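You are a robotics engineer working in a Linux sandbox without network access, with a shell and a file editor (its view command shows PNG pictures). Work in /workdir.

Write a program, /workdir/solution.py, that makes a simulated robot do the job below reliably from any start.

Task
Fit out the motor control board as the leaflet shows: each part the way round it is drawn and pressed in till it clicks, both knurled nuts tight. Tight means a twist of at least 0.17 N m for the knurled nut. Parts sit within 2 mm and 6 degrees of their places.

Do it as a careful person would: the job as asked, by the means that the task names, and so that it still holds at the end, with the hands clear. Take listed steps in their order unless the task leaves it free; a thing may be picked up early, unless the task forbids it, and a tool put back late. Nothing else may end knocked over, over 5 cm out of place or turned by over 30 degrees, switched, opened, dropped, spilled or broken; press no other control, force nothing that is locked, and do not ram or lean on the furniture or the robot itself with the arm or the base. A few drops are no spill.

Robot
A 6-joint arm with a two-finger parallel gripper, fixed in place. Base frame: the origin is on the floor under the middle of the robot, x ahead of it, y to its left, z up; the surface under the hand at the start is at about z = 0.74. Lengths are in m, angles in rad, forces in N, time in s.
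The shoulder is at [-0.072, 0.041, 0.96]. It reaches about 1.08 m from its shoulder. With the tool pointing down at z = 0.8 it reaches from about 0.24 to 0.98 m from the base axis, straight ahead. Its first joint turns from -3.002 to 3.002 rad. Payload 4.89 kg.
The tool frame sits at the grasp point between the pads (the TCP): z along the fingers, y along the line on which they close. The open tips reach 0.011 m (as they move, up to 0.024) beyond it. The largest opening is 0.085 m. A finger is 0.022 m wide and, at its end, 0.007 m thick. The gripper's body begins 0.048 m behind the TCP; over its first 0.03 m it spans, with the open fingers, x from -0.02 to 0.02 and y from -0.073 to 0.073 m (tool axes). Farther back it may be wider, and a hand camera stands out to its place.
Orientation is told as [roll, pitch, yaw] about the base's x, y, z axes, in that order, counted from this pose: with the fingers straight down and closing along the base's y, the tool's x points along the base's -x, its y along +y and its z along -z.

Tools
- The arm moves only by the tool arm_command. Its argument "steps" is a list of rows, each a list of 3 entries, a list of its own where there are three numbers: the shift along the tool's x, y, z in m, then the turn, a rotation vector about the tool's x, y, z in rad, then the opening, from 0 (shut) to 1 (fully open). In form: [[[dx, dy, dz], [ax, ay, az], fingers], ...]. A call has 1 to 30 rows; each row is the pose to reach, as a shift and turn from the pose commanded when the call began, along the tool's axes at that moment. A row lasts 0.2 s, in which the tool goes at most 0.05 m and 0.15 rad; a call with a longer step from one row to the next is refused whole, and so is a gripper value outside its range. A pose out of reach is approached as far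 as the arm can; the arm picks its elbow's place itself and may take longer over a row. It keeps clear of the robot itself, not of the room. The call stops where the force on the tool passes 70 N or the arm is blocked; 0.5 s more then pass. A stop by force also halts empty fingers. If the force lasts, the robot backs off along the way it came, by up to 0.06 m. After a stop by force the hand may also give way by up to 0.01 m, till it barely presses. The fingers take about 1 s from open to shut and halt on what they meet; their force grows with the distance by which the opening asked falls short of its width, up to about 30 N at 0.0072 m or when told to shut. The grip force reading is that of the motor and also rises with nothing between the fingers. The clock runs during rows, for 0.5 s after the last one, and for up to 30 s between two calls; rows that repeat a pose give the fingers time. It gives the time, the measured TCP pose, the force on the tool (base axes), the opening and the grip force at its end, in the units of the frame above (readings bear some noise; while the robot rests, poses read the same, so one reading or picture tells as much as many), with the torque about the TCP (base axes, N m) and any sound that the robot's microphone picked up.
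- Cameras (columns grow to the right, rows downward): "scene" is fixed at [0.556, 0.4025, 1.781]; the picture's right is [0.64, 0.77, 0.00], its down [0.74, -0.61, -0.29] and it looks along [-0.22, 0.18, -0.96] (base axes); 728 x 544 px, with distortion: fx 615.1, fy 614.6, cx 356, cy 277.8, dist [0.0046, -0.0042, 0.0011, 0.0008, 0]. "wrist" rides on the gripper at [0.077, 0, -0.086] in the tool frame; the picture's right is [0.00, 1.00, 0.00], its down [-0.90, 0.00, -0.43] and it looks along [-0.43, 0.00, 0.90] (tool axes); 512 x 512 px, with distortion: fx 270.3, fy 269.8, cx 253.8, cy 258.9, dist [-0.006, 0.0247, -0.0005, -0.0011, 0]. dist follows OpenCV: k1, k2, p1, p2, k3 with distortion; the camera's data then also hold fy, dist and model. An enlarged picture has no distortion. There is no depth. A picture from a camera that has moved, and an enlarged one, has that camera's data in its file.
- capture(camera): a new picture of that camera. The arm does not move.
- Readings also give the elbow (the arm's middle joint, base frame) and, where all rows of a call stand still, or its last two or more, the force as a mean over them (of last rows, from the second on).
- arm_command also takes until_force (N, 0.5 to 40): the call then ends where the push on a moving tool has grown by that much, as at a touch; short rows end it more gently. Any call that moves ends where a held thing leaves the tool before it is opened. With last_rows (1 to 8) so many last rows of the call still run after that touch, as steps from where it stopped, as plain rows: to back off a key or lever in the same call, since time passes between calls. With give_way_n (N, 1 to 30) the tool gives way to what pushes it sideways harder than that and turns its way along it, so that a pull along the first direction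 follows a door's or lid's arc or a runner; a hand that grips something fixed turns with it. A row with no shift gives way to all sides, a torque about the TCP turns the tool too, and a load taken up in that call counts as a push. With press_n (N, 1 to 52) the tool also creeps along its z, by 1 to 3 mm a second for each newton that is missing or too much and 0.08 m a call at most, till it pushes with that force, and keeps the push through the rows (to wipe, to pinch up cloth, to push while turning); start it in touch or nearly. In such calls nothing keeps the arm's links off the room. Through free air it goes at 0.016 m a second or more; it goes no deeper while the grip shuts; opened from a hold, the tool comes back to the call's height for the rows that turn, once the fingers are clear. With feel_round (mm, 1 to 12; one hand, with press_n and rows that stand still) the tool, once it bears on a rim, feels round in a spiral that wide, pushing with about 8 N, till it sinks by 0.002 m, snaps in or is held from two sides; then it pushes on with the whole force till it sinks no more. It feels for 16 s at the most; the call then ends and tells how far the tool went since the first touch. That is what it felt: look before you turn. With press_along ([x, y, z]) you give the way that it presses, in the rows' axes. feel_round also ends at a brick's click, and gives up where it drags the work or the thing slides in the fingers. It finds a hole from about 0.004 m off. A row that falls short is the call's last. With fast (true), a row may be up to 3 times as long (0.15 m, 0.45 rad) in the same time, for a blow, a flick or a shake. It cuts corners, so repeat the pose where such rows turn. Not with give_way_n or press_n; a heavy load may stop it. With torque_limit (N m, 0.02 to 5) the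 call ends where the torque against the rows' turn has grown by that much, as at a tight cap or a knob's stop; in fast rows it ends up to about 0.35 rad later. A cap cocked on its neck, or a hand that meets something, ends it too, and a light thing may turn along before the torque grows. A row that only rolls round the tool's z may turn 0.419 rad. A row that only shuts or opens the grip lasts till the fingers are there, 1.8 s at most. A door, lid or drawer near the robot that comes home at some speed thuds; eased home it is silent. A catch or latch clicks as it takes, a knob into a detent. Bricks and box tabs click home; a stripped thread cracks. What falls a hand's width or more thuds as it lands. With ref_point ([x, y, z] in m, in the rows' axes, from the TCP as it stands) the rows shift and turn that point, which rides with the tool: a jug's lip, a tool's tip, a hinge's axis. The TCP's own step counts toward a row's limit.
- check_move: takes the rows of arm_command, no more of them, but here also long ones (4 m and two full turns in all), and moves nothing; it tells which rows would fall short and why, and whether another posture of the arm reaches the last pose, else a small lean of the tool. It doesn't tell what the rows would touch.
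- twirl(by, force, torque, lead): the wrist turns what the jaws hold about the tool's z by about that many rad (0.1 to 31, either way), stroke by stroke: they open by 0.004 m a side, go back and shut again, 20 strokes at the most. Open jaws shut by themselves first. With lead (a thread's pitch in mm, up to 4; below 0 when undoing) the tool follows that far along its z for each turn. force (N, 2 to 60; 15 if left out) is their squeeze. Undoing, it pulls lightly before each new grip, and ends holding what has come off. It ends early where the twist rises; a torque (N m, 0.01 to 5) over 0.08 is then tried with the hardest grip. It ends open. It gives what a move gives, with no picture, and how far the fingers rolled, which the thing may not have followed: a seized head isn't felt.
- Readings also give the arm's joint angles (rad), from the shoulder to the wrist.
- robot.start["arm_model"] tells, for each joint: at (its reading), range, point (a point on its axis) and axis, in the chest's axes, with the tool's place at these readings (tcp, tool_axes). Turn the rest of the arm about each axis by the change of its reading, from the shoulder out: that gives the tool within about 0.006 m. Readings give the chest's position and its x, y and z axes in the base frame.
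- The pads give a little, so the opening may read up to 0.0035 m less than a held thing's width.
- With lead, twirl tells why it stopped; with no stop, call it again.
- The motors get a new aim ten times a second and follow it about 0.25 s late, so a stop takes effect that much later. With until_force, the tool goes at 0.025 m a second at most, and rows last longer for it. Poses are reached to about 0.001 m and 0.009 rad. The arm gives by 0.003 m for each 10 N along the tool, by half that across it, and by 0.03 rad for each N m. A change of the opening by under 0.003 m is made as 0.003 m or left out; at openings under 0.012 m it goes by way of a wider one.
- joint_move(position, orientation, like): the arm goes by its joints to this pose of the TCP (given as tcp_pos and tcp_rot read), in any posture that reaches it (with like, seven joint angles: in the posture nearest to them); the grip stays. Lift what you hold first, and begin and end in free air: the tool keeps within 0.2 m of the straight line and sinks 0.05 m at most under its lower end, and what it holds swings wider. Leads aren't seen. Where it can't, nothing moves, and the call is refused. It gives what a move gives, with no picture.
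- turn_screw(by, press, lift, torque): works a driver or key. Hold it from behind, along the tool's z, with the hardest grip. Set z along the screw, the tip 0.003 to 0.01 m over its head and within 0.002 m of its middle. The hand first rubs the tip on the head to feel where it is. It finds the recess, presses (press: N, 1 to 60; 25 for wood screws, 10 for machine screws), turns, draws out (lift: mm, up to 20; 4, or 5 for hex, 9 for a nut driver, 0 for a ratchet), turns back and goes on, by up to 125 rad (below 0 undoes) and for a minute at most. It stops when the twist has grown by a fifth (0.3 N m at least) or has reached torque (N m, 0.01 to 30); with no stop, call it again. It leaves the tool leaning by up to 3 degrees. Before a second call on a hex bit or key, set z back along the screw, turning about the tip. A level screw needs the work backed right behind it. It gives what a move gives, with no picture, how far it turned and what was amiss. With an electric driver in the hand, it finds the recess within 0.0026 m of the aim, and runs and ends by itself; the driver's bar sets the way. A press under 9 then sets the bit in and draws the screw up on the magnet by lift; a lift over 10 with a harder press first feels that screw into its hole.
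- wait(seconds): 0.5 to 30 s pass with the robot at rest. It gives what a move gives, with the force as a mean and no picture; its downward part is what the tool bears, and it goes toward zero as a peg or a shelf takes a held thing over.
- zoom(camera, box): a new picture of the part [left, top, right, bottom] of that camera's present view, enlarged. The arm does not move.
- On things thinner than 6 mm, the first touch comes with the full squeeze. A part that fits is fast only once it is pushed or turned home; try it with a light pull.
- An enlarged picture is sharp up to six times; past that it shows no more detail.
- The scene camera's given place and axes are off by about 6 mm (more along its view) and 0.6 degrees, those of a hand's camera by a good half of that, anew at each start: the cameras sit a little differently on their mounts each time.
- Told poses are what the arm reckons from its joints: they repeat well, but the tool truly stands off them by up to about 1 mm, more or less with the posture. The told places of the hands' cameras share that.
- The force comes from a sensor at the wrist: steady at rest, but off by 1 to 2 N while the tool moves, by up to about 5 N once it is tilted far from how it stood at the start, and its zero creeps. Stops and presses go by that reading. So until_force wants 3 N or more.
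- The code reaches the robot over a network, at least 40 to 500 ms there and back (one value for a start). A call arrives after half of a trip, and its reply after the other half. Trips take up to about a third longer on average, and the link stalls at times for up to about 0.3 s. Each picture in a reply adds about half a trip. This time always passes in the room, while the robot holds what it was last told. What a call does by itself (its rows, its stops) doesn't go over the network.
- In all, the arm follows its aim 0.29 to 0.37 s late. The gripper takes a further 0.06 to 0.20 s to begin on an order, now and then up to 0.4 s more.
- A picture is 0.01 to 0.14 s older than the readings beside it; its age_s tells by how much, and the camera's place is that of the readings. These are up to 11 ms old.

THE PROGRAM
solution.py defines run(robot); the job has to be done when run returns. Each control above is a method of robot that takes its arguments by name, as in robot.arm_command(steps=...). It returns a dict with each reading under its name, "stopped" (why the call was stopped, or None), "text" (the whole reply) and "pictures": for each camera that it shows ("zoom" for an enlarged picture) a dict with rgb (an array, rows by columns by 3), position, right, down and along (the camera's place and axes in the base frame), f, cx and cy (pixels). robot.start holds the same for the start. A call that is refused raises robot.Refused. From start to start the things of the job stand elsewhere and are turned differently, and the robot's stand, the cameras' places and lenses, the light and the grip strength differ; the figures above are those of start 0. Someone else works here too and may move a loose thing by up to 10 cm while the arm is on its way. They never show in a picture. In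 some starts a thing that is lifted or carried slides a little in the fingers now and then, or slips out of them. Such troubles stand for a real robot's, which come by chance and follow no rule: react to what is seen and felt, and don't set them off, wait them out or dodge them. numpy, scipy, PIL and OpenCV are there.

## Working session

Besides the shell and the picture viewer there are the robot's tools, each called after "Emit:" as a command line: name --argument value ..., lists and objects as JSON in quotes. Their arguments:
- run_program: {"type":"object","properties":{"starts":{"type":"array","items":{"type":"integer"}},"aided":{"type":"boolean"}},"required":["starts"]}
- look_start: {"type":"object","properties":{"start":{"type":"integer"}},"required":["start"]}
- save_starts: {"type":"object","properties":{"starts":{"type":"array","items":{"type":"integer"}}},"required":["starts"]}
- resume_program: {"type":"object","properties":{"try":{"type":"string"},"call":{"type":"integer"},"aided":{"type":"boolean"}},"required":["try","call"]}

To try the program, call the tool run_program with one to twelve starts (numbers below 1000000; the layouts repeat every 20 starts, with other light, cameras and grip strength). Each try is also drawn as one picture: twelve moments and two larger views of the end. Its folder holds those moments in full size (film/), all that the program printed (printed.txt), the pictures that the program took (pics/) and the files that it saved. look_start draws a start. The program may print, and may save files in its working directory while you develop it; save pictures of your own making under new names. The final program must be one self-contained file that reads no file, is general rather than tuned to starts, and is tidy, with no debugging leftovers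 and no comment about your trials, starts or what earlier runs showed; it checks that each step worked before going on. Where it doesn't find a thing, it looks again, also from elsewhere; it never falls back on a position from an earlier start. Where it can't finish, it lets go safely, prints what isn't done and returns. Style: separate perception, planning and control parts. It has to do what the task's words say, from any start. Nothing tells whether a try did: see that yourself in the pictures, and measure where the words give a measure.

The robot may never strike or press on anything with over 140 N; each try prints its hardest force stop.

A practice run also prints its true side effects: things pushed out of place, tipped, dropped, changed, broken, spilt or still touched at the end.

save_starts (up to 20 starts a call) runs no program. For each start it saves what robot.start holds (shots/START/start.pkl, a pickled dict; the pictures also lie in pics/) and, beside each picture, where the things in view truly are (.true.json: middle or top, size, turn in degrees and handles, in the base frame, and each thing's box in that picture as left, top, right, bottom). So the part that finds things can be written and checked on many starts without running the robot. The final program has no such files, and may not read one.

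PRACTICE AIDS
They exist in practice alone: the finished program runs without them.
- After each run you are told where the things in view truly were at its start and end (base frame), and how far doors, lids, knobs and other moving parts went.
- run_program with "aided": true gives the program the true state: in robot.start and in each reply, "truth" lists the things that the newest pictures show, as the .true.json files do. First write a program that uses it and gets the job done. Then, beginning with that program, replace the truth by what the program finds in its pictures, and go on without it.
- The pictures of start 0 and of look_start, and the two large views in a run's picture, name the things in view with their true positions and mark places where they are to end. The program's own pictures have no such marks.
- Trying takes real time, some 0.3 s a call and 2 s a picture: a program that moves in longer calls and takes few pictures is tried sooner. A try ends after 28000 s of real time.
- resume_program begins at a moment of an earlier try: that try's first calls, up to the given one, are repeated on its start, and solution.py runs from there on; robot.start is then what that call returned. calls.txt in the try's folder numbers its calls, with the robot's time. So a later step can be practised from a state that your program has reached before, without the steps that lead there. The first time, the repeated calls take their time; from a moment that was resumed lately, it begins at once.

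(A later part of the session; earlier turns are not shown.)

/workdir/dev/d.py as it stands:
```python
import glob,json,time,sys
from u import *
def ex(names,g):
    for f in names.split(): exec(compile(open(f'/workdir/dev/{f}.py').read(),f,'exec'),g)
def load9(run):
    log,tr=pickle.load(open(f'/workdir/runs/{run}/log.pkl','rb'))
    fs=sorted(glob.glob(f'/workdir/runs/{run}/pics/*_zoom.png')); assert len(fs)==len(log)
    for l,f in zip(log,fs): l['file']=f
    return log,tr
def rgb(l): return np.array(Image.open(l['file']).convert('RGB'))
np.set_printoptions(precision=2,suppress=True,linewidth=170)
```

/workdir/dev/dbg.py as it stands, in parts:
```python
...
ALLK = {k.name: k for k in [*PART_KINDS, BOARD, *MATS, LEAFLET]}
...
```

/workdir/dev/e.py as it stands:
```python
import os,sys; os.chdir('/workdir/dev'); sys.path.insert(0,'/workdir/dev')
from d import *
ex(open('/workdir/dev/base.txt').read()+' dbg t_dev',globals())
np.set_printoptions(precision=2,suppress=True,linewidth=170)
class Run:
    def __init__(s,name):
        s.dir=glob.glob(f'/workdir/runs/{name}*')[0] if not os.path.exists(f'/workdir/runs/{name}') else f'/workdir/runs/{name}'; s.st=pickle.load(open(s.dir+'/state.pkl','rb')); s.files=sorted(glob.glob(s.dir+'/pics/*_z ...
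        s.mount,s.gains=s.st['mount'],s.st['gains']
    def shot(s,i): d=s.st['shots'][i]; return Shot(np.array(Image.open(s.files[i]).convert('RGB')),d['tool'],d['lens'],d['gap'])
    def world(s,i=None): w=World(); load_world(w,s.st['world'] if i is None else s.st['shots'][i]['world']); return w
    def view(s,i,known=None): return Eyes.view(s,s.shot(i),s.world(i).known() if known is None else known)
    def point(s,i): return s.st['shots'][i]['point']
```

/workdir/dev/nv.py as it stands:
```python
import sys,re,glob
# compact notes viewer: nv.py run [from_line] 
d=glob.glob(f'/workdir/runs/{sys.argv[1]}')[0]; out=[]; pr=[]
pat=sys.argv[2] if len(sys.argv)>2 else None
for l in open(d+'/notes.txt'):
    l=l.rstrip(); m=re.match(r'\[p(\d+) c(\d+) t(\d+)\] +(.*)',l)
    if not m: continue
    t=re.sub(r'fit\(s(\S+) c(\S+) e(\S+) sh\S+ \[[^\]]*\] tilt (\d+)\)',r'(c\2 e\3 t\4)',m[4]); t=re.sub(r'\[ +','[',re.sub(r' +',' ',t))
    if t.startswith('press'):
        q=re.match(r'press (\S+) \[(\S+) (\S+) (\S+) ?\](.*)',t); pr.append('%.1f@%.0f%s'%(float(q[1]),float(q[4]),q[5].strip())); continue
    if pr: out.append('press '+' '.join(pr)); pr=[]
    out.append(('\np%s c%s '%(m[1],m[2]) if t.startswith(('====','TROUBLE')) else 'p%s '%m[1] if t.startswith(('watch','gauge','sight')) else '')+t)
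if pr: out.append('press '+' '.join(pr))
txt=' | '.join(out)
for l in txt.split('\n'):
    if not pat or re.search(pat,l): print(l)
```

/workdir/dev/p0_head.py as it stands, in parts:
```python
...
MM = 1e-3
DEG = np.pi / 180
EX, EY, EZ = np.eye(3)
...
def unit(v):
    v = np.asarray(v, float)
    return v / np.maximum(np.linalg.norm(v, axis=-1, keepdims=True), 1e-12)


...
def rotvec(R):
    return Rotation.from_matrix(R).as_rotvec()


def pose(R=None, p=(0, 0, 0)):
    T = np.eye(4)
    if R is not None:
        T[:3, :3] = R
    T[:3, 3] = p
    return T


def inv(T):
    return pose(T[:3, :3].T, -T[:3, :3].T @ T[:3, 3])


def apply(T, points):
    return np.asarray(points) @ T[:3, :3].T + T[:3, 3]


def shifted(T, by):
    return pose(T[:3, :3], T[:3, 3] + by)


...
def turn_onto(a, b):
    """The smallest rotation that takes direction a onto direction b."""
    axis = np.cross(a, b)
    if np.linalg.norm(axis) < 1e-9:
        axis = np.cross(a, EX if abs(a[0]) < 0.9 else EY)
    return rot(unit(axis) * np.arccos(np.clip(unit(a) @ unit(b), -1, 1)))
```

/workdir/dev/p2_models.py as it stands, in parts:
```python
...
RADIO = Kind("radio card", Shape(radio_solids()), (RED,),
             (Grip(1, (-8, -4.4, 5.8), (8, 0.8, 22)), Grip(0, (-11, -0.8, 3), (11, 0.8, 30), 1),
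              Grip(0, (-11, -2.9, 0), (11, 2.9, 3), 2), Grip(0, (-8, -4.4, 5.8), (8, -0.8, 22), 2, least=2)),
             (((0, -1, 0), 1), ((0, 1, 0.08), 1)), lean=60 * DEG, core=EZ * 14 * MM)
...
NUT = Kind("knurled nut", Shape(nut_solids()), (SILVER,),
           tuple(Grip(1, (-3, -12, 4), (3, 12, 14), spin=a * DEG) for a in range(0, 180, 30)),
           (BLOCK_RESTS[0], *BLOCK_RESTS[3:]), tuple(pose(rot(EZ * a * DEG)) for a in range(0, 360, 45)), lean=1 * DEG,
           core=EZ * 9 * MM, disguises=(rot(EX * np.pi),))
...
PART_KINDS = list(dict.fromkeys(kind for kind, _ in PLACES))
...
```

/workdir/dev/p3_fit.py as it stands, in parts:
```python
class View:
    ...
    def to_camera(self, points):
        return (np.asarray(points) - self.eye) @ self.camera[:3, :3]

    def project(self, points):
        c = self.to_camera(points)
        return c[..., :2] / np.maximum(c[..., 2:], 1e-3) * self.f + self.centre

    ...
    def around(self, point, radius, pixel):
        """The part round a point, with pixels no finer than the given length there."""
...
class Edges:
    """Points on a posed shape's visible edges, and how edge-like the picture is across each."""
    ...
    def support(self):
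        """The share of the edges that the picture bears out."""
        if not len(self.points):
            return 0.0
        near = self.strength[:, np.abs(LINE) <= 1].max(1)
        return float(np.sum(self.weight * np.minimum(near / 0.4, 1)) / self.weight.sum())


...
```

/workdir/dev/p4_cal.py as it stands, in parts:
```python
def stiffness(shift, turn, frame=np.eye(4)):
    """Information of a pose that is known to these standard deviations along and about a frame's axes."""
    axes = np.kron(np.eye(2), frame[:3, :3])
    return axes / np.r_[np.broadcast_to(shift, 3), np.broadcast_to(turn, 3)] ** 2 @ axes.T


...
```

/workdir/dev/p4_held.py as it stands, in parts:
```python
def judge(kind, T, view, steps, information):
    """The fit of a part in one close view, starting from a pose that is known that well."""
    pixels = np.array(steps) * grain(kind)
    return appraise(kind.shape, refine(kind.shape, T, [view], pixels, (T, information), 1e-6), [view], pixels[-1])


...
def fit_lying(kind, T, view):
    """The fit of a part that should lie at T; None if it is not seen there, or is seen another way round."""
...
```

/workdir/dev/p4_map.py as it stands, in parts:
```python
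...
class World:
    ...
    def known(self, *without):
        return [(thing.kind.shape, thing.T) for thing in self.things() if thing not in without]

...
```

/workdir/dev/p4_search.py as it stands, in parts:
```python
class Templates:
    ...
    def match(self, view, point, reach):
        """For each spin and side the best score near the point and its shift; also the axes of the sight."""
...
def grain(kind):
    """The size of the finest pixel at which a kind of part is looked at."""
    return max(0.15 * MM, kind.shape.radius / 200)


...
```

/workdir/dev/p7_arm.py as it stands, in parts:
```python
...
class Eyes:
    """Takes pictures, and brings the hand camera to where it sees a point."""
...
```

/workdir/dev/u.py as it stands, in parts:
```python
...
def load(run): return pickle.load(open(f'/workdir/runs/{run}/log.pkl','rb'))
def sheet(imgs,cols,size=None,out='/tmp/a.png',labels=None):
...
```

```bash
cd /workdir/dev; for s in 0 11; do echo "--- $s"; python3 nv.py 020_start$s | grep -E "fuse" | sed -e 's/| p[0-9]* sight[^|]*//g' | cut -c1-1500; done
```

```text
--- 0
p0 c1 ==== 10 yellow fuse lean 52 -35 left -1 True 18.90 28.90 5.98 | graze True [0.2 0.3 -1.2] | gripped 18.80 18.90 [0.8 2.6 -1.5] | steady (c2.74 e0.99 t84) | p3 watch [-0.2 0.1 0.3] [-0.2 -1.9 0.2] | steady (c2.16 e0.95 t2) | p4 watch [-0. -0. 0.1] [0.1 1.7 -0.1] | fixture (c2.58 e0.89 t0) [-0. 0.4 0.6] | steady (c2.25 e0.99 t1) | p5 watch [0.5 -0. -0.5] [-0.2 1.1 0. ] | fixture (c2.69 e0.92 t0) [0.2 0.2 0. ] | steady (c1.93 e0.99 t2) | p6 watch [0.2 -0. -0.4] [-0. -2.4 -0. ] | fixture (c2.71 e0.94 t0) [-0.1 0. -0.2] | steady (c1.80 e0.99 t1) | p7 watch [0.3 0. -0.5] [0. -0.2 -0.3] | fixture (c2.70 e0.92 t0) [-0. 0.1 0.2] | press 6.3@1 6.3@3 5.7@5 5.4@6 5.0@8 4.8@10 4.8@13 3.6@12 3.3@14 2.9@16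 -0.5@12snap | fixture (c2.51 e0.83 t0) [-0. -0.1 -0.1] | p8 gauge (c2.89 e1.00 t2) [0.1 -0.2 -0.1] | 
p8 c42 ==== 11 blue fuse lean 42 -45 left 0 True 18.90 28.90 11.85 | graze True [0.6 0.8 -0.9] | gripped 18.80 18.90 [-0.8 0.7 2.2] | steady (c2.79 e0.99 t87) | p11 watch [-1.6 -0. 0.8] [-0.3 1.2 -0.3] | steady (c2.28 e0.99 t1) | p12 watch [0.8 -0.1 -1.3] [-0.1 -0.6 0.1] | fixture (c0.20 e0.85 t0) [-0.5 -0.3 1.7] | steady (c2.26 e0.98 t2) | p13 watch [-0.1 0. -0. ] [0.1 -1.2 -0.2] | fixture (c0.06 e0.66 t0) [0.3 -2.5 0.3] | steady (c2.34 e0.98 t0) | p14 watch [0.1 0. -0.1] [0. -0.6 -0. ] | fixture (c0.15 e0.97 t0) [0. 1. -0.1] | press 5.3@0 3.8@0 3.0@0 1.8@0 -0.2@0 -0.7@0 -0.8@2 -0.9@6 -0.9@9 | p15 gauge (c-1.78 e0.20 t4) [2.3 -0.3 0.2] | 
p15 c77 TROUBLE the blue fuse is not home | inspect [479.3 629. 760.9] 3 blue fuse (c2.76 e0.95 t88) | 
p18 c85 ==== 11 blue fuse lean 53 -35 left 0 True 18.90 28.90 11.61 | graze True [0.5 -0.4 -1.3] | gripped 18.80 18.90 [1. 3.8 -0.7] | steady (c2.63 e0.99 t83) | p21 watch [-0.3 0. -0.2] [0.1 -3.8 -0.2] | steady (c2.06 e1.00 t5) | p22 watch [0.2 -0. 0. ] [0.1 4.5 0.1] | fixture (c0.25 e0.91 t0) [-0.2 0.3 1.9] | steady (c1.90 e1.00 t0) | p23 watch [-0.1 -0. 0.1] [-0.1 0.2 0.1] | fixture (c0.39 e0.97 t0) [-0. 0.4 -0.3] | press 5.6@0 5.6@2 5.6@6 5.6@9 | steady (c1.95 e1.00 t0) | p24 watch [-0. 0. 0.] [-0. 0.1 -0. ] | fixture (c0.49 e0.94 t0) [-0.1 -0.5 0.2] | steady (c1.78 e1.00 t0) | p25 watch [-0. 0. 0.] [-0. -0. 0.] | fixture (c0.44 e0.94 t0) [-0.1 0.2 -0.1] | press -0.8@0 -0.8@2 -0.8@6 -0.8@8 | p26 gauge (c1.77 e0.97 t1) [0.4 0.1 -0.4] | 
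p26 c127 ==== 11 blue fuse lean -0 0 left -1 True 5.70 15.70 1.07 | gripped 5.60 5.70 [-0.5 -0.1 0.4] | steady (c1.17 e0.87 t3) slid (c1.16 e0.90 t2) | p29 watch [0.8 0.1 -0.1] [2.5 -0. 0.5] | steady (c0.81 e0.80 t1) slid (c0.72 e0.84 t18) | p30 watch [-0. -0.1 0.1] [-0.3 0.3 0.6] | fixture (c2.69 e0.85 t0) [-0. -0.3 -0.3] | steady (c0.57 e0.79 t1) slid (c0.59 e0.96 t35) | p31 watch [-4.2 -0.2 -6.2] [1.3 -35. -0.3] | fixture (c2.54 e0.79 t0) [0.2 -0.1 -0.1] | steady (c-0.38 e0.48 t1) slid (c-0.34 e0.65 t11) | p32 watch [-0.4 0.1 5.3] [-0.3 10.5 1.2] | fixture (c2.49 e0.88 t0) [-0.5 0.1 0.1] | steady (c-0.20 e0.60 t2) slid (c-0.21 e0.87 t16) | p33 watch [-2.3 -0. -2.7] [-0. -15.9 -0.7] | fixture (c2.57 e0.85 t0) [0.3 -0.1 0.2] | press 5.4@-0 5.1@2 5.0@5 4.2@6 4.2@9 3.8@11 2.9@12 2.3@14 2.2@15 2.2@19 1.9@21 -0.3@19 -0.3@22 -0.5@24 -3.4@19 | fixture (c2.55 e0.79 t0) [-0.4 0.1 -0.2] | p34 gauge (c0.21 e0.70 t3) [-0.1 -0.7 19.8] | steady (c0.04 e1.00 t0) slid (c0.04 e1.00 t0) | p35 watch [-0. -0. -0.] [0.1 0.1 -0.2] | fixture (c2.59 e0.86 t0) [0.1 -0.3 0.1] | steady (c-0.26 e1.00 t0) slid (c0.71 e0.92 t43) | p36 watch [0. 0. 0.] [0.1 0. -0.2] | fixture (c2.57 e0.89 t0) [-0.1 0.1 0.1] | press -2.3@3 | fixture (c2.48 e0.84 t0) [0.2 0.1 -0.5] | p37 gauge (c-0.37 e1.00 t2) [-0.6 0. 8.4] | steady (c-0.31 e1.00 t0) slid (c0.69 e0.91 t43) | p38 watch [-0. -0. -0.] [0.1 0. -0.1] | fixture (c2.57 e0.88 t0) [0.1 -0.1 0.4] | steady (c-0.18 e1.00 t0) slid (c-0.21 e1.00 t18) | p39 watch [-0. -
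p50 c253 TROUBLE the socket was not found | down True -0.53 [-0.3 -0.2 0.8] | inspect [370.3 528.2 751.9] 3 blue fuse (c2.71 e0.96 t87) | 
p53 c269 ==== 11 blue fuse lean -32 55 left 0 True 18.90 28.90 12.11 | graze True [0.2 0.5 -1.4] | gripped 18.80 18.90 [-1.3 -0.9 0.9] | steady (c1.67 e1.00 t86) | p56 watch [-0.1 -0. -0. ] [0.6 -0.5 0.1] | steady (c2.55 e0.99 t0) | p57 watch [0.2 -0. -0.1] [0.1 0.3 -0.1] | fixture (c0.27 e0.94 t0) [-0.2 0.7 1.1] | steady (c2.53 e0.97 t0) | p58 watch [0. -0.1 -0.1] [0.4 -0.3 0.3] | fixture (c0.12 e0.92 t0) [0.3 0.1 -0.2] | press 0.2@3 0.2@6 0.1@9 | p59 gauge (c2.71 e1.00 t0) [0.1 0.4 0.5] | 
p59 c296 ==== 11 blue fuse lean 0 0 left -1 True 5.70 15.70 1.07 | gripped 5.60 5.70 [-0.2 0.2 0.3] | steady (c1.15 e0.91 t2) | p62 watch [-0.5 -0.1 -0.5] [0.5 1. 0.2] | steady (c0.75 e0.94 t0) slid (c0.87 e0.92 t1) | p63 watch [0.3 -0. -0.3] [0.2 0.1 0.1] | fixture (c2.66 e0.88 t0) [0.3 0.3 -0.5] | steady (c0.41 e0.89 t1) slid (c0.58 e0.91 t2) | p64 watch [0.1 0.1 0.1] [-0. 0.9 -0.2] | fixture (c2.64 e0.81 t0) [0.1 -0. 0. ] | steady (c0.47 e0.89 t0) slid (c0.58 e0.89 t1) | p65 watch [0.1 0. -0.2] [0.1 0.1 -0.1] | fixture (c2.67 e0.82 t0) [-0. -0.1 0.3] | press 6.1@1 5.7@3 5.6@4 4.9@7 4.8@7 3.7@9 3.5@11 3.2@12 2.8@14 -0.4@11snap | fixture (c2.62 e0.73 t0) [-0.2 0.1 -0.4] | p66 gauge (c1.34 e0.99 t2) [0.4 -0. 0.3] | 
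p66 c332 ==== 12 red fuse lean -32 55 left 0 True 18.90 28.90 12.15 | graze True [0.9 -0.2 -1.7] | gripped 18.80 18.90 [0.1 1.7 1.8] | steady (c2.50 e1.00 t87) | p69 watch [0.3 0. 0.4] [0.1 -0.2 0.2] | steady (c2.38 e1.00 t1) | p70 watch [0.2 -0. -0.2] [-0. 0.5 -0. ] | fixture (c0.23 e0.98 t0) [-0.5 0.4 1.5] | steady (c2.34 e1.00 t0) | p71 watch [0.1 -0. -0.2] [0.1 0. 0. ] | fixture (c0.08 e0.95 t0) [-0.2 -0. -0.4] | press -0.4@4 -0.3@5 -0.4@8 | p72 gauge (c2.53 e1.00 t1) [0.7 0.2 0.3] | 
p72 c359 ==== 12 red fuse lean 0 0 left -1 True 5.70 15.70 1.07 | gripped 5.60 5.70 [-0.3 0.5 0.3] | steady (c1.55 e0.92 t1) | p75 watch [-0.5 0.1 -0.3] [-0.1 0.5 -0.1] | steady (c0.52 e0.91 t1) slid (c0.53 e0.91 t1) | p76 watch [0.1 -0.1 -0. ] [-0. 0.5 -0. ] | fixture (c2.57 e0.82 t0) [0.2 -0.1 0.1] | steady (c0.05 e0.91 t1) slid (c0.03 e0.90 t1) | p77 watch [0.4 -0.2 -0.6] [1.1 0.3 0. ] | fixture (c2.45 e0.79 t0) [0.5 0. 0.2] | steady (c-0.32 e0.91 t1) slid (c-0.30 e0.91 t1) | p78 watch [0. 0.1 0. ] [-0.9 -0.1 0.3] | fixture (c2.46 e0.79 t0) [-0.1 0. -0.3] | press 6.2@0 6.2@2 5.7@5 5.5@6 5.5@10 5.5@12 5.3@14 5.3@15 3.0@15 -0.0@12snap | fixture (c2.46 e0.68 t0) [-0.3 -0. -0.1] | p79 gauge (c1.20 e0.96 t1) [-0.1 -0. 0.4] | 
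--- 11
p0 c1 ==== 10 yellow fuse lean 52 -35 left -1 True 18.90 28.90 5.77 | 
p2 c8 TROUBLE the part does not lie as it did | nothing at [673.8 -590.8 751.4] | inspect [600. -524.7 755.6] 3 yellow fuse (c2.78 e0.93 t87) | 
p11 c29 ==== 10 yellow fuse lean 47 -40 left -1 True 18.90 28.90 6.46 | graze True [0.3 -0.4 -1.6] | gripped 18.80 18.90 [-1.2 -0.8 2.6] | steady (c2.48 e0.92 t85) | p14 watch [-0.3 0. 0.8] [-0.1 -1.7 -0.2] | steady (c1.72 e0.97 t0) | p15 watch [0.1 -0.1 -0. ] [-0.2 0.5 -0.4] | fixture (c2.60 e0.91 t0) [0.4 -0.4 0. ] | steady (c1.31 e1.00 t0) | p16 watch [-0.1 0.1 0.1] [-0.2 -0.4 -0. ] | fixture (c2.81 e0.96 t0) [0.4 -0.1 -0.1] | press 6.9@1 6.0@3 5.5@4 5.2@6 4.9@8 4.9@11 4.5@13 2.9@13 2.5@15 -0.9@13snap | fixture (c2.49 e0.81 t0) [-0.3 0.1 0.1] | p17 gauge (c2.84 e1.00 t2) [-0.2 -0. -0.1] | 
p17 c66 ==== 11 blue fuse lean 52 -35 left 0 True 18.90 28.90 11.80 | graze True [-0.1 -0.5 -1.6] | gripped 18.80 18.90 [-0.8 0.6 1.4] | steady (c2.76 e0.98 t84) | p20 watch [-0.3 0. 0.4] [-0.1 -2.6 -0.2] | steady (c2.76 e1.00 t3) | p21 watch [-0. -0. 0.1] [-0. 2.3 0.1] | fixture (c0.14 e0.86 t0) [-0.8 0.3 1.6] | steady (c2.72 e0.99 t0) | p22 watch [-0.1 -0. 0.1] [-0. -0.3 0.1] | fixture (c0.06 e0.87 t0) [-0.7 -0.3 -0.2] | press 5.0@0 5.0@2 4.8@7 4.9@9 | steady (c2.56 e1.00 t0) | p23 watch [-0.1 0. 0.1] [-0. -0.1 -0.1] | fixture (c0.05 e0.89 t0) [0. 0. 0.] | steady (c2.75 e1.00 t0) | p24 watch [-0. -0. 0.] [-0. 0. -0.] | fixture (c0.03 e0.89 t0) [-0.1 0.2 -0.2] | press 4.6@0 4.2@2 1.8@2 1.0@-0 -0.0@0 -1.4@1 | p25 gauge (c2.42 e0.76 t1) [-0.6 -0.2 -0.4] | 
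p25 c110 ==== 11 blue fuse lean -0 0 left -1 True 5.70 15.70 1.14 | gripped 5.60 5.70 [-0.1 -0.8 0.7] | steady (c0.52 e0.75 t3) slid (c0.52 e0.75 t3) | p28 watch [0.5 0.4 0.1] [2.6 0.7 -0.7] | steady (c0.76 e0.78 t1) slid (c0.73 e0.81 t35) | p29 watch [0. -0. -0.] [0.3 -0.8 0. ] | fixture (c2.71 e0.87 t0) [-0.6 0.6 0. ] | steady (c0.17 e0.66 t1) slid (c0.30 e0.82 t34) | p30 watch [-4.5 0.1 -6. ] [-0.7 -34.2 0.3] | fixture (c2.56 e0.82 t0) [0. -0.2 0. ] | steady (c-0.18 e0.82 t1) slid (c-0.19 e0.86 t2) | p31 watch [0.1 0.1 0.1] [-0.3 -0.2 -0.4] | fixture (c2.44 e0.89 t0) [0.1 0.7 -0.2] | press 8.9@0 8.7@2 8.2@5 8.1@8 7.9@10 6.6@10 6.7@14 6.7@19 6.6@22 6.6@24 6.6@27 6.5@32 | steady (c-0.26 e0.85 t0) slid (c-0.13 e0.89 t4) | p32 watch [-0. -0. -0.] [-0.1 0. -0.1] | fixture (c2.48 e0.87 t0) [-0.2 0.2 -0. ] | steady (c-0.25 e0.87 t1) slid (c-0.21 e0.91 t17) | p33 watch [0.7 0. 0.5] [-0.1 -1.1 0. ] | fixture (c2.46 e0.88 t0) [-0. -0.2 0.1] | steady (c-0.20 e0.78 t1) slid (c-0.15 e0.91 t17) | p34 watch [-3.1 -0. 0.3] [-0.1 -17.4 0.7] | fixture (c2.49 e0.89 t0) [0. -0.2 -0.3] | steady (c-0.08 e0.80 t0) slid (c0.27 e0.83 t31) | p35 watch [0.1 0. 0.1] [0.1 -0.1 -0.4] | fixture (c2.69 e0.90 t0) [0.2 0.5 0.9] | press 2.8@0 2.8@3 2.7@9 2.6@12 2.7@15 2.7@17 2.7@22 2.6@25 2.6@28 2.1@32 | fixture (c2.60 e0.87 t0) [-0. -0.1 -0.4] | p36 gauge (c0.16 e0.87 t3) [-0.4 -0.8 7.4] | steady (c0.18 e0.82 t0) slid (c0.21 e0.85 t19) | p37 watch [0.1 -0. 0. ] [0.3 -0.1 -0.3] | fixture (c2.71 e0.92 t0) [-
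p45 c237 TROUBLE the socket was not found | down True 1.79 [0.1 0.1 0.4] | inspect [478.1 -238.3 752.3] 3 blue fuse (c2.69 e0.95 t87) | 
p48 c252 ==== 11 blue fuse lean 52 -35 left 0 True 18.90 28.90 11.79 | graze False [0. 0. -4.5] | gripped 0.00 18.90 [-0.6 -0.4 0.8] | 
p50 c262 TROUBLE the jaws did not close on the part | inspect [472.7 -254.3 742.2] 3 blue fuse (c2.61 e0.97 t87) | 
p53 c271 ==== 11 blue fuse lean -27 60 left 0 True 18.90 28.90 11.89 | gripped 18.80 18.90 [0. -1.1 0.6] | steady (c2.47 e0.99 t87) | p56 watch [-0.4 -0. 0.2] [0.1 0. 0.5] | steady (c2.42 e0.98 t0) | p57 watch [0.1 -0. -0.1] [0. 0.1 0.1] | fixture (c0.13 e0.98 t0) [-0.6 0.1 1. ] | steady (c2.30 e0.98 t1) | p58 watch [-0.2 -0. 0.1] [0.3 -0.8 0. ] | fixture (c0.04 e0.92 t0) [-0.4 0.3 0.9] | steady (c2.29 e0.94 t0) | p59 watch [-0. 0. 0.1] [-0. 0.4 0. ] | fixture (c0.05 e0.88 t0) [0.3 -0.3 -0.5] | press -1.7@0 | p60 gauge (c2.46 e1.00 t1) [0.1 -0.4 -1.1] | 
p60 c293 ==== 11 blue fuse lean 0 0 left -1 True 5.70 15.70 1.14 | gripped 5.60 5.70 [-0.1 -0.6 0.3] | steady (c1.15 e0.91 t2) | p63 watch [-0.2 0.2 -0.2] [-0.9 1. 0.2] | steady (c0.36 e0.88 t0) slid (c0.35 e0.87 t0) | p64 watch [0.3 -0.1 -0.3] [0.2 0.2 -0.1] | fixture (c2.67 e0.90 t0) [-0. -0.5 -0.2] | steady (c0.12 e0.86 t1) slid (c0.10 e0.87 t0) | p65 watch [0.1 0. -0. ] [0.2 0.4 -0.2] | fixture (c2.62 e0.85 t0) [0.2 -0.2 0.2] | press 5.9@-0 5.9@2 5.3@5 5.1@6 4.8@8 3.8@9 3.4@12 3.0@13 2.7@15 -0.5@12snap | fixture (c2.59 e0.72 t0) [-0. -0. -0.3] | p66 gauge (c1.31 e0.99 t1) [-0.3 0. 0. ] | 
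p66 c327 ==== 12 red fuse lean -44 -44 left 3 False 25.00 35.00 33.97 | graze True [-0.4 -0.7 -2.1] | gripped 14.30 25.00 [-2.1 0.5 3.3] | down True 0.04 [0.7 -0.5 0.9] | inspect [478.1 -238.3 743.1] 3 red fuse (c2.71 e0.96 t87) | 
p71 c352 ==== 12 red fuse lean 52 -35 left 0 True 18.90 28.90 11.73 | graze False [0. 0. -4.5] | gripped 0.00 18.90 [-0.7 -0.2 0.7] | 
p73 c361 TROUBLE the jaws did not close on the part | inspect [481.5 -238.9 742.3] 3 red fuse (c2.63 e0.95 t87) | 
p76 c369 ==== 12 red fuse lean -27 60 left 0 True 18.90 28.90 11.88 | graze True [0.1 -0.3 -2.5] | gripped 18.80 18.90 [-0.4 -0.3 2.3] | steady (c2.38 e0.98 t87) | p79 watch [-0.1 0.1 0.5] [0. 0.3 0.2] | steady (c2.36 e0.98 t0) | p80 watch [0. -0. 0.] [0.1 0. 0. ] | fixture (c0.13 e0.99 t0) [-0.4 0. 0.9] | steady (c2.33 e0.96 t0) | p81 watch [-0. 0. 0.] [-0.1 0.1 -0. ] | fixture (c0.07 e0.94 t0) [-0.5 0.2 0.9] | press -1.8@0 | p82 gauge (c2.40 e1.00 t1) [-0.3 0. -1.4] | 
p82 c391 ==== 12 red fuse lean -0 0 left -1 True 5.70 15.70 1.14 | gripped 5.60 5.70 [0.2 -0.9 0.5] | steady (c1.00 e0.79 t3) slid (c0.99 e0.79 t3) | p85 watch [0.6 0.4 0.1] [2.9 0.4 -0.7] | steady (c0.40 e0.67 t1) slid (c0.40 e0.67 t1) | p86 watch [-0. -0. 0.] [0.8 -1.2 0.6] | fixture (c2.57 e0.87 t0) [-0.3 -0.2 0.2] | steady (c0.20 e0.68 t1) slid (c0.06 e0.74 t17) | p87 watch [0.1 -0.1 -0.2] [0.3 -0.1 -0.5] | fixture (c2.47 e0.85 t0) [0.1 0.3 -0.2] | press 5.8@1 5.8@3 5.1@6 5.1@7 4.6@10 4.4@11 3.1@13 2.7@14 2.3@15 -0.5@11snap | fixture (c2.52 e0.67 t0) [0.2 0. 0.2] | p88 gauge (c1.36 e0.99 t2) [-0. 0. 0.4] | 
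```

```bash
cd /workdir/dev; grep -n "def grain" -A6 p4_search.py; grep -n "def stiffness" -A8 p*.py; grep -n "def convincing" -A4 p*.py; grep -n "def socket" -A16 p1_shapes.py; cat > /tmp/v.py <<'E'
exec(open('/workdir/dev/e.py').read())
ims=[]
def warp(r,i,c,half=22*MM,g=.6):
    s=r.shot(i); v=Eyes.view(r,s); T=s.tool
    p=v.project(apply(T,c)); d=v.to_camera(apply(T,c))[2]; k=half*v.f/d
    M=np.array([[190/k,0,190-p[0]*190/k],[0,190/k,190-p[1]*190/k]])
    return gam(np.clip(cv2.warpAffine(v.rgb,M,(380,380),flags=cv2.INTER_CUBIC),0,255),g)
for name,idx in (('020_start9',(20,21,63,64)),('020_start9',(35,36,37,38)),('020_start0',(28,29,30,31))):
    r=Run(name)
    for i in idx: ims.append(warp(r,i,np.array([0,0,0.018]),half=17*MM))
sheet(ims,4)
E
OMP_NUM_THREADS=1 python3 /tmp/v.py
```

```text
74:def grain(kind):
75-    """The size of the finest pixel at which a kind of part is looked at."""
76-    return max(0.15 * MM, kind.shape.radius / 200)
77-
78-
79-def polish(kind, T, views, steps, prior=None, slips=None):
80-    pixels = np.array(steps) * grain(kind)
p4_cal.py:3:def stiffness(shift, turn, frame=np.eye(4)):
p4_cal.py-4-    """Information of a pose that is known to these standard deviations along and about a frame's axes."""
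p4_cal.py-5-    axes = np.kron(np.eye(2), frame[:3, :3])
p4_cal.py-6-    return axes / np.r_[np.broadcast_to(shift, 3), np.broadcast_to(turn, 3)] ** 2 @ axes.T
p4_cal.py-7-
p4_cal.py-8-
p4_cal.py-9-def calibrate(mount, board, board_views, pad_views, gap):
p4_cal.py-10-    """The hand camera's true mount and the board's true pose.
p4_cal.py-11-
p4_search.py:107:def convincing(fit):
p4_search.py-108-    return fit.edges > 0.6 and fit.colour > 0.6 and fit.shown > 0.15
p4_search.py-109-
p4_search.py-110-
p4_search.py-111-def strange_area(view, point, radius=20 * MM):
67:def socket(x, y, lx, ly, z0, z1, material, wall=1.8, rim=0.8):
68-    slot = rectangle(x, y, lx - 2 * wall, ly - 2 * wall)
69-    mouth = rectangle(x, y, lx - 2 * rim, ly - 2 * rim)
70-    return tube(rectangle(x, y, lx, ly), slot, z0, z1, material, (mouth, 1.5))
71-
72-
73-class Shape:
74-    """The faces of some solids as arrays, in metres."""
75-
76-    def __init__(self, solids, scale=1.0):
77-        faces = [face for solid in solids for face in solid.faces]
78-        self.quads = np.array([face[0] for face in faces]) * MM * scale
79-        self.material = np.array([face[1] for face in faces])
80-        self.bevel = np.array([face[2] for face in faces]) * MM
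81-        q = self.quads
82-        self.normal = unit(np.cross(q[:, 2] - q[:, 0], q[:, 3] - q[:, 1]))
83-        self.boxes = np.reshape([s.bounds for s in solids if s.bounds is not None], (-1, 2, 3)) * MM
```

View /tmp/a.png

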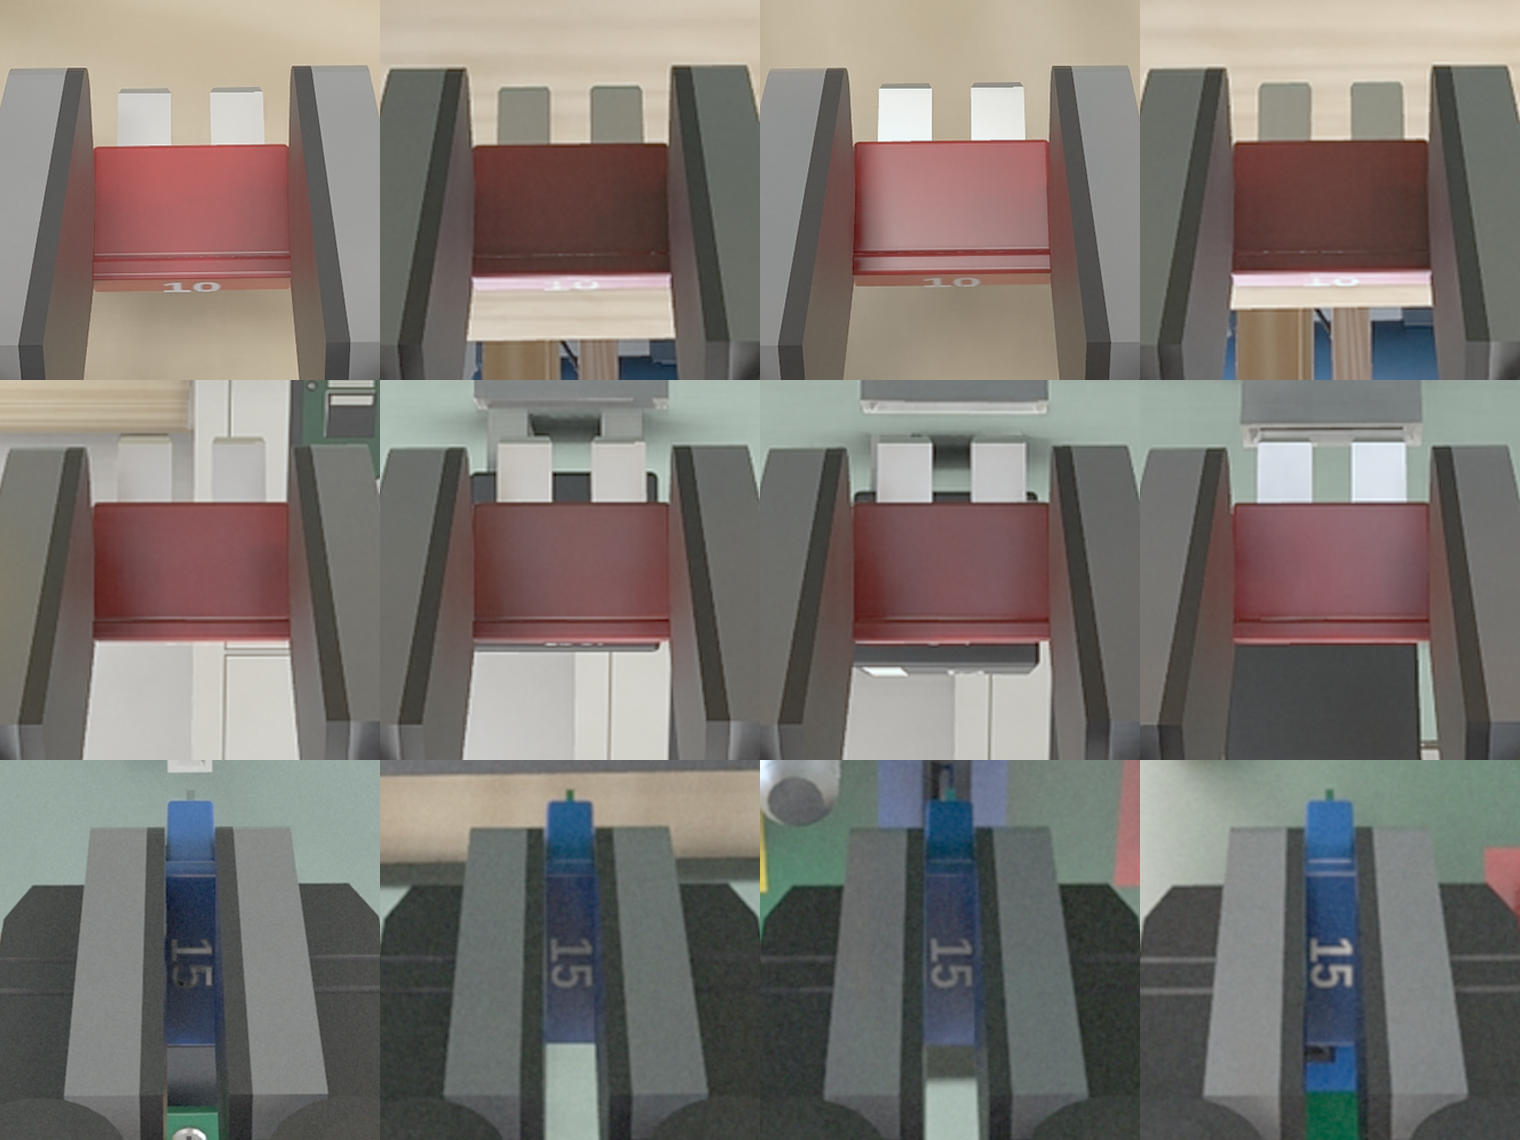

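```bash
cd /workdir/dev; cat > t_epi.py <<'E'
import re
exec(open('/workdir/dev/e.py').read())
note=lambda *a:None
E=[]
for d in sorted(glob.glob('/workdir/runs/0*_start*')):
    name=os.path.basename(d)
    if name[:3] not in ('017','020','019','018') or not os.path.exists(d+'/state.pkl'): continue
    r=Run(name); ep=None; pushed=False
    for l in open(d+'/notes.txt'):
        m=re.match(r'\[p(\d+)',l)
        if not m: continue
        i=int(m[1])-1
        if '====' in l:
            k=[k for k in PART_KINDS if k.name in l][0]; ep=dict(run=name,kind=k.name,head=l.split('====')[1].strip(),sight=None,watch=[],out=''); E.append(ep); pushed=False
        elif ep is None: continue
        elif '] sight' in l: ep['sight']=i
        elif ' press' in l:
            pushed=True
            if 'snap' in l: ep['out']='snap'
        elif '] watch' in l and i<r.n: ep['watch'].append((i,pushed))
    for ep in E:
        if ep['run']!=name or not ep['watch'] or ep['sight'] is None: continue
        k=ALLK[ep['kind']]; i=ep['sight']; w=r.world(i); t=min((t for t in w.loose if t.kind is k),key=lambda t:np.linalg.norm(t.middle-r.point(i)))
        T=t.T@pose(p=(0,1.93*MM*(k is RADIO and name[:3]=='017'),0))
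        f=fit_lying(k,T,r.view(i,w.known(t))); T=f.T if f else T
        j=ep['watch'][0][0]; tool=r.shot(j).tool; H=inv(tool)@T; R=H[:3,:3]
        if k is not NUT:
            a=np.argmax(np.abs(R[1])); R=turn_onto(R[:,a]*np.sign(R[1,a]),EY)@R
        ep['held']=pose(R,apply(inv(tool),r.point(j))-R@(k.shape.middle*[1,1,.5]))
E=[e for e in E if 'held' in e and not (e['kind']=='radio card' and e['run'][:3]=='017')]
pickle.dump(E,open('epi.pkl','wb')); print(len(E),sum(len(e['watch']) for e in E))
import collections; print(collections.Counter(e['kind'] for e in E))
E
time OMP_NUM_THREADS=1 python3 t_epi.py; ls /workdir/runs | tail -20
```

```text
182 573
Counter({'motor driver': 45, 'terminal block': 34, 'red fuse': 28, 'blue fuse': 18, 'knurled nut': 16, 'relay': 15, 'processor card': 10, 'yellow fuse': 8, 'fan bridge': 8})
015_start7
015_start9
016_start1
016_start4
016_start7
016_start9
017_start1
017_start10
017_start4
017_start7
018_start0
019_start9
020_start0
020_start11
020_start14
020_start16
020_start17
020_start6
020_start8
020_start9
real	0m14.290s
user	0m13.981s
sys	0m0.220s
```

```bash
cd /workdir/dev; cat > t_epi2.py <<'E'
exec(open('/workdir/dev/e.py').read())
note=lambda *a:None
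E=pickle.load(open('epi.pkl','rb')); runs={}
def cross(kind,T,view,px=1.3):
    pixel=px*grain(kind); e=Edges(kind.shape,T,view.around(apply(T,kind.shape.middle),kind.shape.radius+9*pixel,pixel))
    if len(e.points): e.weight=e.weight*e.across[:,1]**2
    return e.support()
def firm(kind,T,view,tool,a,b,c):
    los=pose(turn_onto(EZ,unit(apply(T,kind.shape.middle)-view.eye)))
    los[:3,:3]=np.c_[np.cross(tool[:3,1],los[:3,2]),tool[:3,1],los[:3,2]]
    return judge(kind,T,view,(2.2,1.5,1,1),stiffness(np.array(a)*MM,[c,b,c],los))
import collections; S=collections.defaultdict(list)
for e in E:
    r=runs.setdefault(e['run'],None) or Run(e['run']); runs[e['run']]=r; k=ALLK[e['kind']]; H=e['held']; key=e['kind'].split()[-1]+(' edge' if ' 5.70 ' in e['head'] else '')
    for n,(i,pushed) in enumerate(e['watch']):
        if pushed: break
        v=r.view(i); tool=r.shot(i).tool; T=tool@H
        f=firm(k,T,v,tool,(.6,.3,.25),.007,.02) if n==0 else firm(k,T,v,tool,(.2,.15,.08),.003,.007)
        H2=inv(tool)@f.T; d=(apply(H2,k.shape.middle)-apply(H,k.shape.middle))*1e3; w=rotvec(H2[:3,:3]@H[:3,:3].T)/DEG
        s=cross(k,f.T,v); off=[cross(k,firm(k,shifted(f.T,EZ*u*MM),v,tool,(.2,.15,.08),.003,.007).T,v) for u in (1.5,3,6)] if n==1 else [np.nan]*3
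        S[key,n>0].append([s,f.edges,*off,*np.abs(d),*np.abs(w)])
        if s<.6 or np.linalg.norm(d)>1.2 or np.linalg.norm(w)>3.5: print(e['run'],'p%d'%(i+1),e['head'][:34],n,'s %.2f e %.2f'%(s,f.edges),d,w,e['out'])
        H=H2
for key in sorted(S):
    a=np.array(S[key]); print(key,len(a),'s pct',np.percentile(a[:,0],[0,10,50]),'off50',np.nanmedian(a[:,2:5],0) if key[1] else '','off90',np.nanpercentile(a[:,2:5],90,axis=0) if key[1] else '','d90',np.percentile(a[:,5:],90,axis=0))
E
time OMP_NUM_THREADS=1 python3 t_epi2.py 2>&1 | cut -c1-200
```

```text
017_start1 p51 4 terminal block lean 0 0 left -1  0 s 0.92 e 0.90 [-1.12 -0.52 -0.22] [0.21 0.24 0.43] snap
017_start1 p57 5 terminal block lean 50 -40 left  0 s 0.98 e 0.98 [-1.05  0.15 -0.84] [ 0.53  0.25 -0.3 ] 
017_start1 p68 6 terminal block lean 50 -40 left  0 s 0.86 e 0.90 [-0.81  0.79 -0.74] [0.55 0.02 0.02] 
017_start1 p79 7 terminal block lean 50 -40 left  0 s 0.95 e 0.97 [-0.95 -0.65 -0.66] [ 0.2  -0.03  0.22] 
017_start10 p93 5 terminal block lean 50 -40 left  0 s 0.97 e 0.99 [-1.08  0.52 -0.4 ] [0.2  0.26 0.06] 
017_start10 p120 7 terminal block lean 45 -45 left  0 s 0.96 e 0.90 [-1.27  0.05 -0.13] [-0.14  0.09 -0.08] 
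017_start4 p40 2 motor driver lean -48 50 left 0  0 s 0.85 e 0.86 [ 0.61 -1.16  1.03] [2.29 0.72 0.69] 
017_start7 p127 9 processor card lean 9 9 left 1 F 0 s 0.88 e 0.86 [-1.26  0.11  0.26] [ 0.25 -0.23 -0.06] 
020_start11 p103 14 fan bridge lean 0 -0 left -1 Tr 0 s 0.91 e 0.92 [-1.43  0.06 -0.64] [-0.3   0.06 -0.09] 
020_start14 p68 13 relay lean 0 -0 left -1 True 26 2 s 0.99 e 0.96 [1.25 0.14 1.06] [ 0.04 -0.68 -0.21] snap
020_start16 p112 14 fan bridge lean -10 -10 left -1 2 s 0.93 e 0.83 [1.72 0.04 1.51] [ 0.03  1.03 -0.02] 
020_start17 p3 10 yellow fuse lean 47 -40 left -1 0 s 0.98 e 0.93 [ 0.09 -1.21  0.47] [ 1.43 -0.89 -1.34] snap
020_start17 p58 14 fan bridge lean 1 0 left -1 Tru 0 s 0.92 e 0.92 [0.59 0.36 1.03] [-0.05  0.24 -0.26] 
020_start6 p14 11 blue fuse lean 62 -25 left -1 T 0 s 0.97 e 0.98 [-1.4  -0.28 -1.09] [-0.06 -0.21  0.53] snap
020_start6 p66 13 relay lean 0 -0 left -1 True 26 0 s 0.81 e 0.88 [1.72 0.28 1.55] [-0.13  0.51  0.11] snap
020_start6 p78 15 knurled nut lean 1 0 left -1 Tr 0 s 0.93 e 0.77 [-1.05  0.8  -0.51] [-1.21  0.44  1.45] 
020_start9 p48 12 red fuse lean 46 -40 left 0 Tru 2 s 0.47 e 0.47 [0.38 0.13 0.29] [-1.29  0.44  1.42] 
020_start9 p66 12 red fuse lean 52 -35 left 0 Tru 2 s 0.95 e 0.95 [1.08 0.16 0.8 ] [-0.   -0.37  0.19] 
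('block', False) 34 s pct [0.86 0.91 0.97] off50  off90  d90 [1.04 0.54 0.66 0.55 0.54 0.39]
('block', True) 51 s pct [0.8  0.91 0.95] off50 [0.96 0.85 0.28] off90 [0.98 0.95 0.61] d90 [0.08 0.04 0.07 0.19 0.24 0.18]
('bridge', False) 8 s pct [0.86 0.86 0.92] off50  off90  d90 [0.84 0.48 0.76 0.22 0.28 0.36]
('bridge', True) 17 s pct [0.84 0.89 0.94] off50 [0.92 0.87 0.66] off90 [0.98 0.97 0.93] d90 [0.08 0.04 0.11 0.13 0.31 0.09]
('card', False) 10 s pct [0.72 0.73 0.82] off50  off90  d90 [1.04 0.49 0.89 0.27 0.39 0.23]
('card', True) 16 s pct [0.76 0.8  0.83] off50 [0.82 0.71 0.47] off90 [0.91 0.87 0.64] d90 [0.06 0.03 0.05 0.11 0.1  0.09]
('driver', False) 45 s pct [0.8  0.86 0.91] off50  off90  d90 [0.59 0.64 0.79 1.4  0.37 0.8 ]
('driver', True) 61 s pct [0.82 0.85 0.92] off50 [0.89 0.85 0.62] off90 [0.94 0.91 0.71] d90 [0.05 0.05 0.07 0.14 0.15 0.14]
('fuse', False) 42 s pct [0.83 0.91 0.97] off50  off90  d90 [0.73 0.73 0.54 0.89 1.22 0.57]
('fuse', True) 94 s pct [0.47 0.89 0.98] off50 [0.98 0.97 0.14] off90 [1.   1.   0.95] d90 [0.09 0.05 0.06 0.12 0.26 0.16]
('fuse edge', False) 12 s pct [0.83 0.84 0.9 ] off50  off90  d90 [0.81 0.4  0.38 2.5  0.71 1.2 ]
('fuse edge', True) 30 s pct [0.79 0.82 0.87] off50 [0.86 0.82 0.35] off90 [0.92 0.88 0.55] d90 [0.07 0.11 0.03 0.34 0.12 0.31]
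('nut', False) 16 s pct [0.72 0.78 0.9 ] off50  off90  d90 [0.79 0.62 0.62 1.32 0.36 1.02]
('nut', True) 37 s pct [0.72 0.74 0.87] off50 [0.89 0.85 0.27] off90 [0.94 0.91 0.36] d90 [0.07 0.09 0.06 0.27 0.12 0.14]
('relay', False) 15 s pct [0.77 0.82 0.97] off50  off90  d90 [1.   0.67 0.63 0.47 0.62 0.24]
('relay', True) 27 s pct [0.77 0.8  0.99] off50 [0.97 0.93 0.49] off90 [0.98 0.96 0.66] d90 [0.12 0.05 0.12 0.14 0.49 0.21]
real	0m39.479s
user	0m39.175s
sys	0m0.278s
```

```bash
cd /workdir/dev; cat p4_map.py | sed -n 1,110p; cat t_tune.py | head -30
```

```text
@dataclass(eq=False)
class Thing:
    kind: Kind
    T: np.ndarray
    doubt: float = 0.0

    @property
    def middle(self):
        return apply(self.T, self.kind.shape.middle)

    def boxes(self):
        boxes = leaflet_boxes() if self.kind is LEAFLET else Boxes.of(self.kind.shape.boxes)
        return Boxes(boxes.centre, boxes.axes, boxes.half + self.doubt).at(self.T)


class World:
    """What has been seen so far.

    seated maps the number of a place on the board to the part's pose there; spots are free points on the table.
    """

    def __init__(self):
        self.table = TABLE_HEIGHT
        self.fixtures, self.loose, self.seated = {}, [], {}
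        self.clutter, self.spots = Boxes.of([]), []

    @property
    def board(self):
        return self.fixtures[BOARD]

    def things(self):
        mounted = [Thing(PLACES[n][0], self.board.T @ T) for n, T in self.seated.items()]
        return list(self.fixtures.values()) + mounted + self.loose

    def holders(self, kind):
        return [Thing(holder, self.fixtures[mat].T @ T) for holder, mat, T in HOLDERS.get(kind, ()) if mat in self.fixtures]

    def known(self, *without):
        return [(thing.kind.shape, thing.T) for thing in self.things() if thing not in without]

    def add(self, kind, T):
        """Adds a loose part; one that all but touches the table or a mat is taken to lie on it."""
        low = apply(T, kind.shape.corners)[:, 2].min() - self.table
        rise = min((-low, MAT_TOP * MM - low), key=abs)
        T = shifted(T, EZ * rise * (abs(rise) < 1.5 * MM))
        self.loose.append(Thing(kind, levelled(T) if kind is NUT else T))
        return self.loose[-1]

    def missing(self):
        """The kinds of which a part has yet to be found."""
        seen = [thing.kind for thing in self.things()]
        return [kind for kind in PART_KINDS if seen.count(kind) < sum(k is kind for k, _ in PLACES)]


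class TableMap:
    """A grid on the table, and what some views from above show in each of its cells."""
    PITCH = 4 * MM

    def __init__(self, views, centre, reach, table):
        self.views, self.table = views, table
        steps = np.arange(-reach, reach, self.PITCH)
        self.points = np.stack([*np.meshgrid(centre[0] + steps, centre[1] + steps), np.full((len(steps),) * 2, table + 0.01)], -1)
        self.pixels = [view.project(self.points).astype(np.float32) for view in views]
        self.weights = [(view.shows(self.points, 2) * unit(view.eye - self.points)[..., 2] ** 12).astype(np.float32)
                        for view in views]
        self.seen = np.sum(self.weights, 0) > 0
        self.expect([])

    def expect(self, known):
        self.views = [view.amid(known) for view in self.views]

    def gather(self, image_of, blur=1.5 * MM, over_leaflet=True):
        """The mean over the views of an image made from each."""
        total, weights = 0, 1e-9
        for view, uv, weight in zip(self.views, self.pixels, self.weights):
            sigma = blur * view.f / (view.eye[2] - self.table)
            material = view.backdrop[1]
            clear = material >= 0
            if not over_leaflet:
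                clear &= cv2.dilate((material == CARD).astype(np.uint8), np.ones((9, 9), np.uint8)) == 0
            layers = cv2.GaussianBlur(np.dstack([image_of(view) * clear, clear]).astype(np.float32), (0, 0), sigma)
            cells = cv2.remap(layers, uv[..., 0], uv[..., 1], cv2.INTER_LINEAR)
            total, weights = total + weight * cells[..., 0], weights + weight * (cells[..., 1] + 0.01)
        return (total / weights).astype(np.float32)

    def peaks(self, image, apart, count):
        """The cells of the highest values, none nearer to another than the given distance."""
        image, cells = image.copy(), []
        for _ in range(count):
            cells.append(np.unravel_index(image.argmax(), image.shape))
            image[self.distance(self.points[cells[-1]]) < apart] = -np.inf
        return cells

    def distance(self, point):
        return np.linalg.norm((self.points - point)[..., :2], axis=-1)

    def scan(self, kind, count, allowed=True):
        """The likeliest poses of a large thing that stands upright on the table."""
        if kind is LEAFLET:
            shape, strange = LEAFLET_FOOT, (2 * self.strange() - 1) * self.seen
            evidence = {CARD: strange, WOOD: -strange}
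        else:
            shape, evidence = kind.shape, {m: self.gather(lambda view: view.evidence(m)) for m in kind.telltale}
        n = 2 * int(np.linalg.norm(shape.corners[:, :2], axis=1).max() / self.PITCH) + 3
        above = View(np.zeros((n, n, 3)), pose(np.diag([1, -1, -1]), 20 * EZ), 20 / self.PITCH, n // 2, n // 2)
        ids = render(shape, np.eye(4), above)[::-1]
        layers = [(image, ((ids >= 0) & (shape.material[ids] == m)).astype(np.float32)) for m, image in evidence.items()]
        best, heading = np.full(self.seen.shape, -np.inf), np.zeros(self.seen.shape)
exec(open('/workdir/dev/e.py').read())
src=open('/workdir/dev/p3_fit.py').read().replace("        self.inner = shape","        self.source = face[keep], edge[keep] % 4, share[keep]\n        self.inner = shape")
exec(src)
import re
def groups_of(kind,runs):
    G=[]
    for rn in runs:
        r=Run(rn)
        for l in open(r.dir+'/notes.txt'):
            m=re.match(r'\[p(\d+) .*\] inspect \[.*?\] 3 (.*?) fit',l)
            if m and m[2]==kind.name:
                i=int(m[1])
                if i>=r.n: continue
                w=r.world(i); c=[t for t in w.loose if t.kind is kind]
                if not c: continue
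                t=min(c,key=lambda t:np.linalg.norm(t.middle-r.point(i-1)))
                if np.linalg.norm(t.middle-r.point(i-1))>.03: continue
                G.append((t.T,[r.view(j,w.known(t)) for j in range(i-3,i)]))
    return G
```

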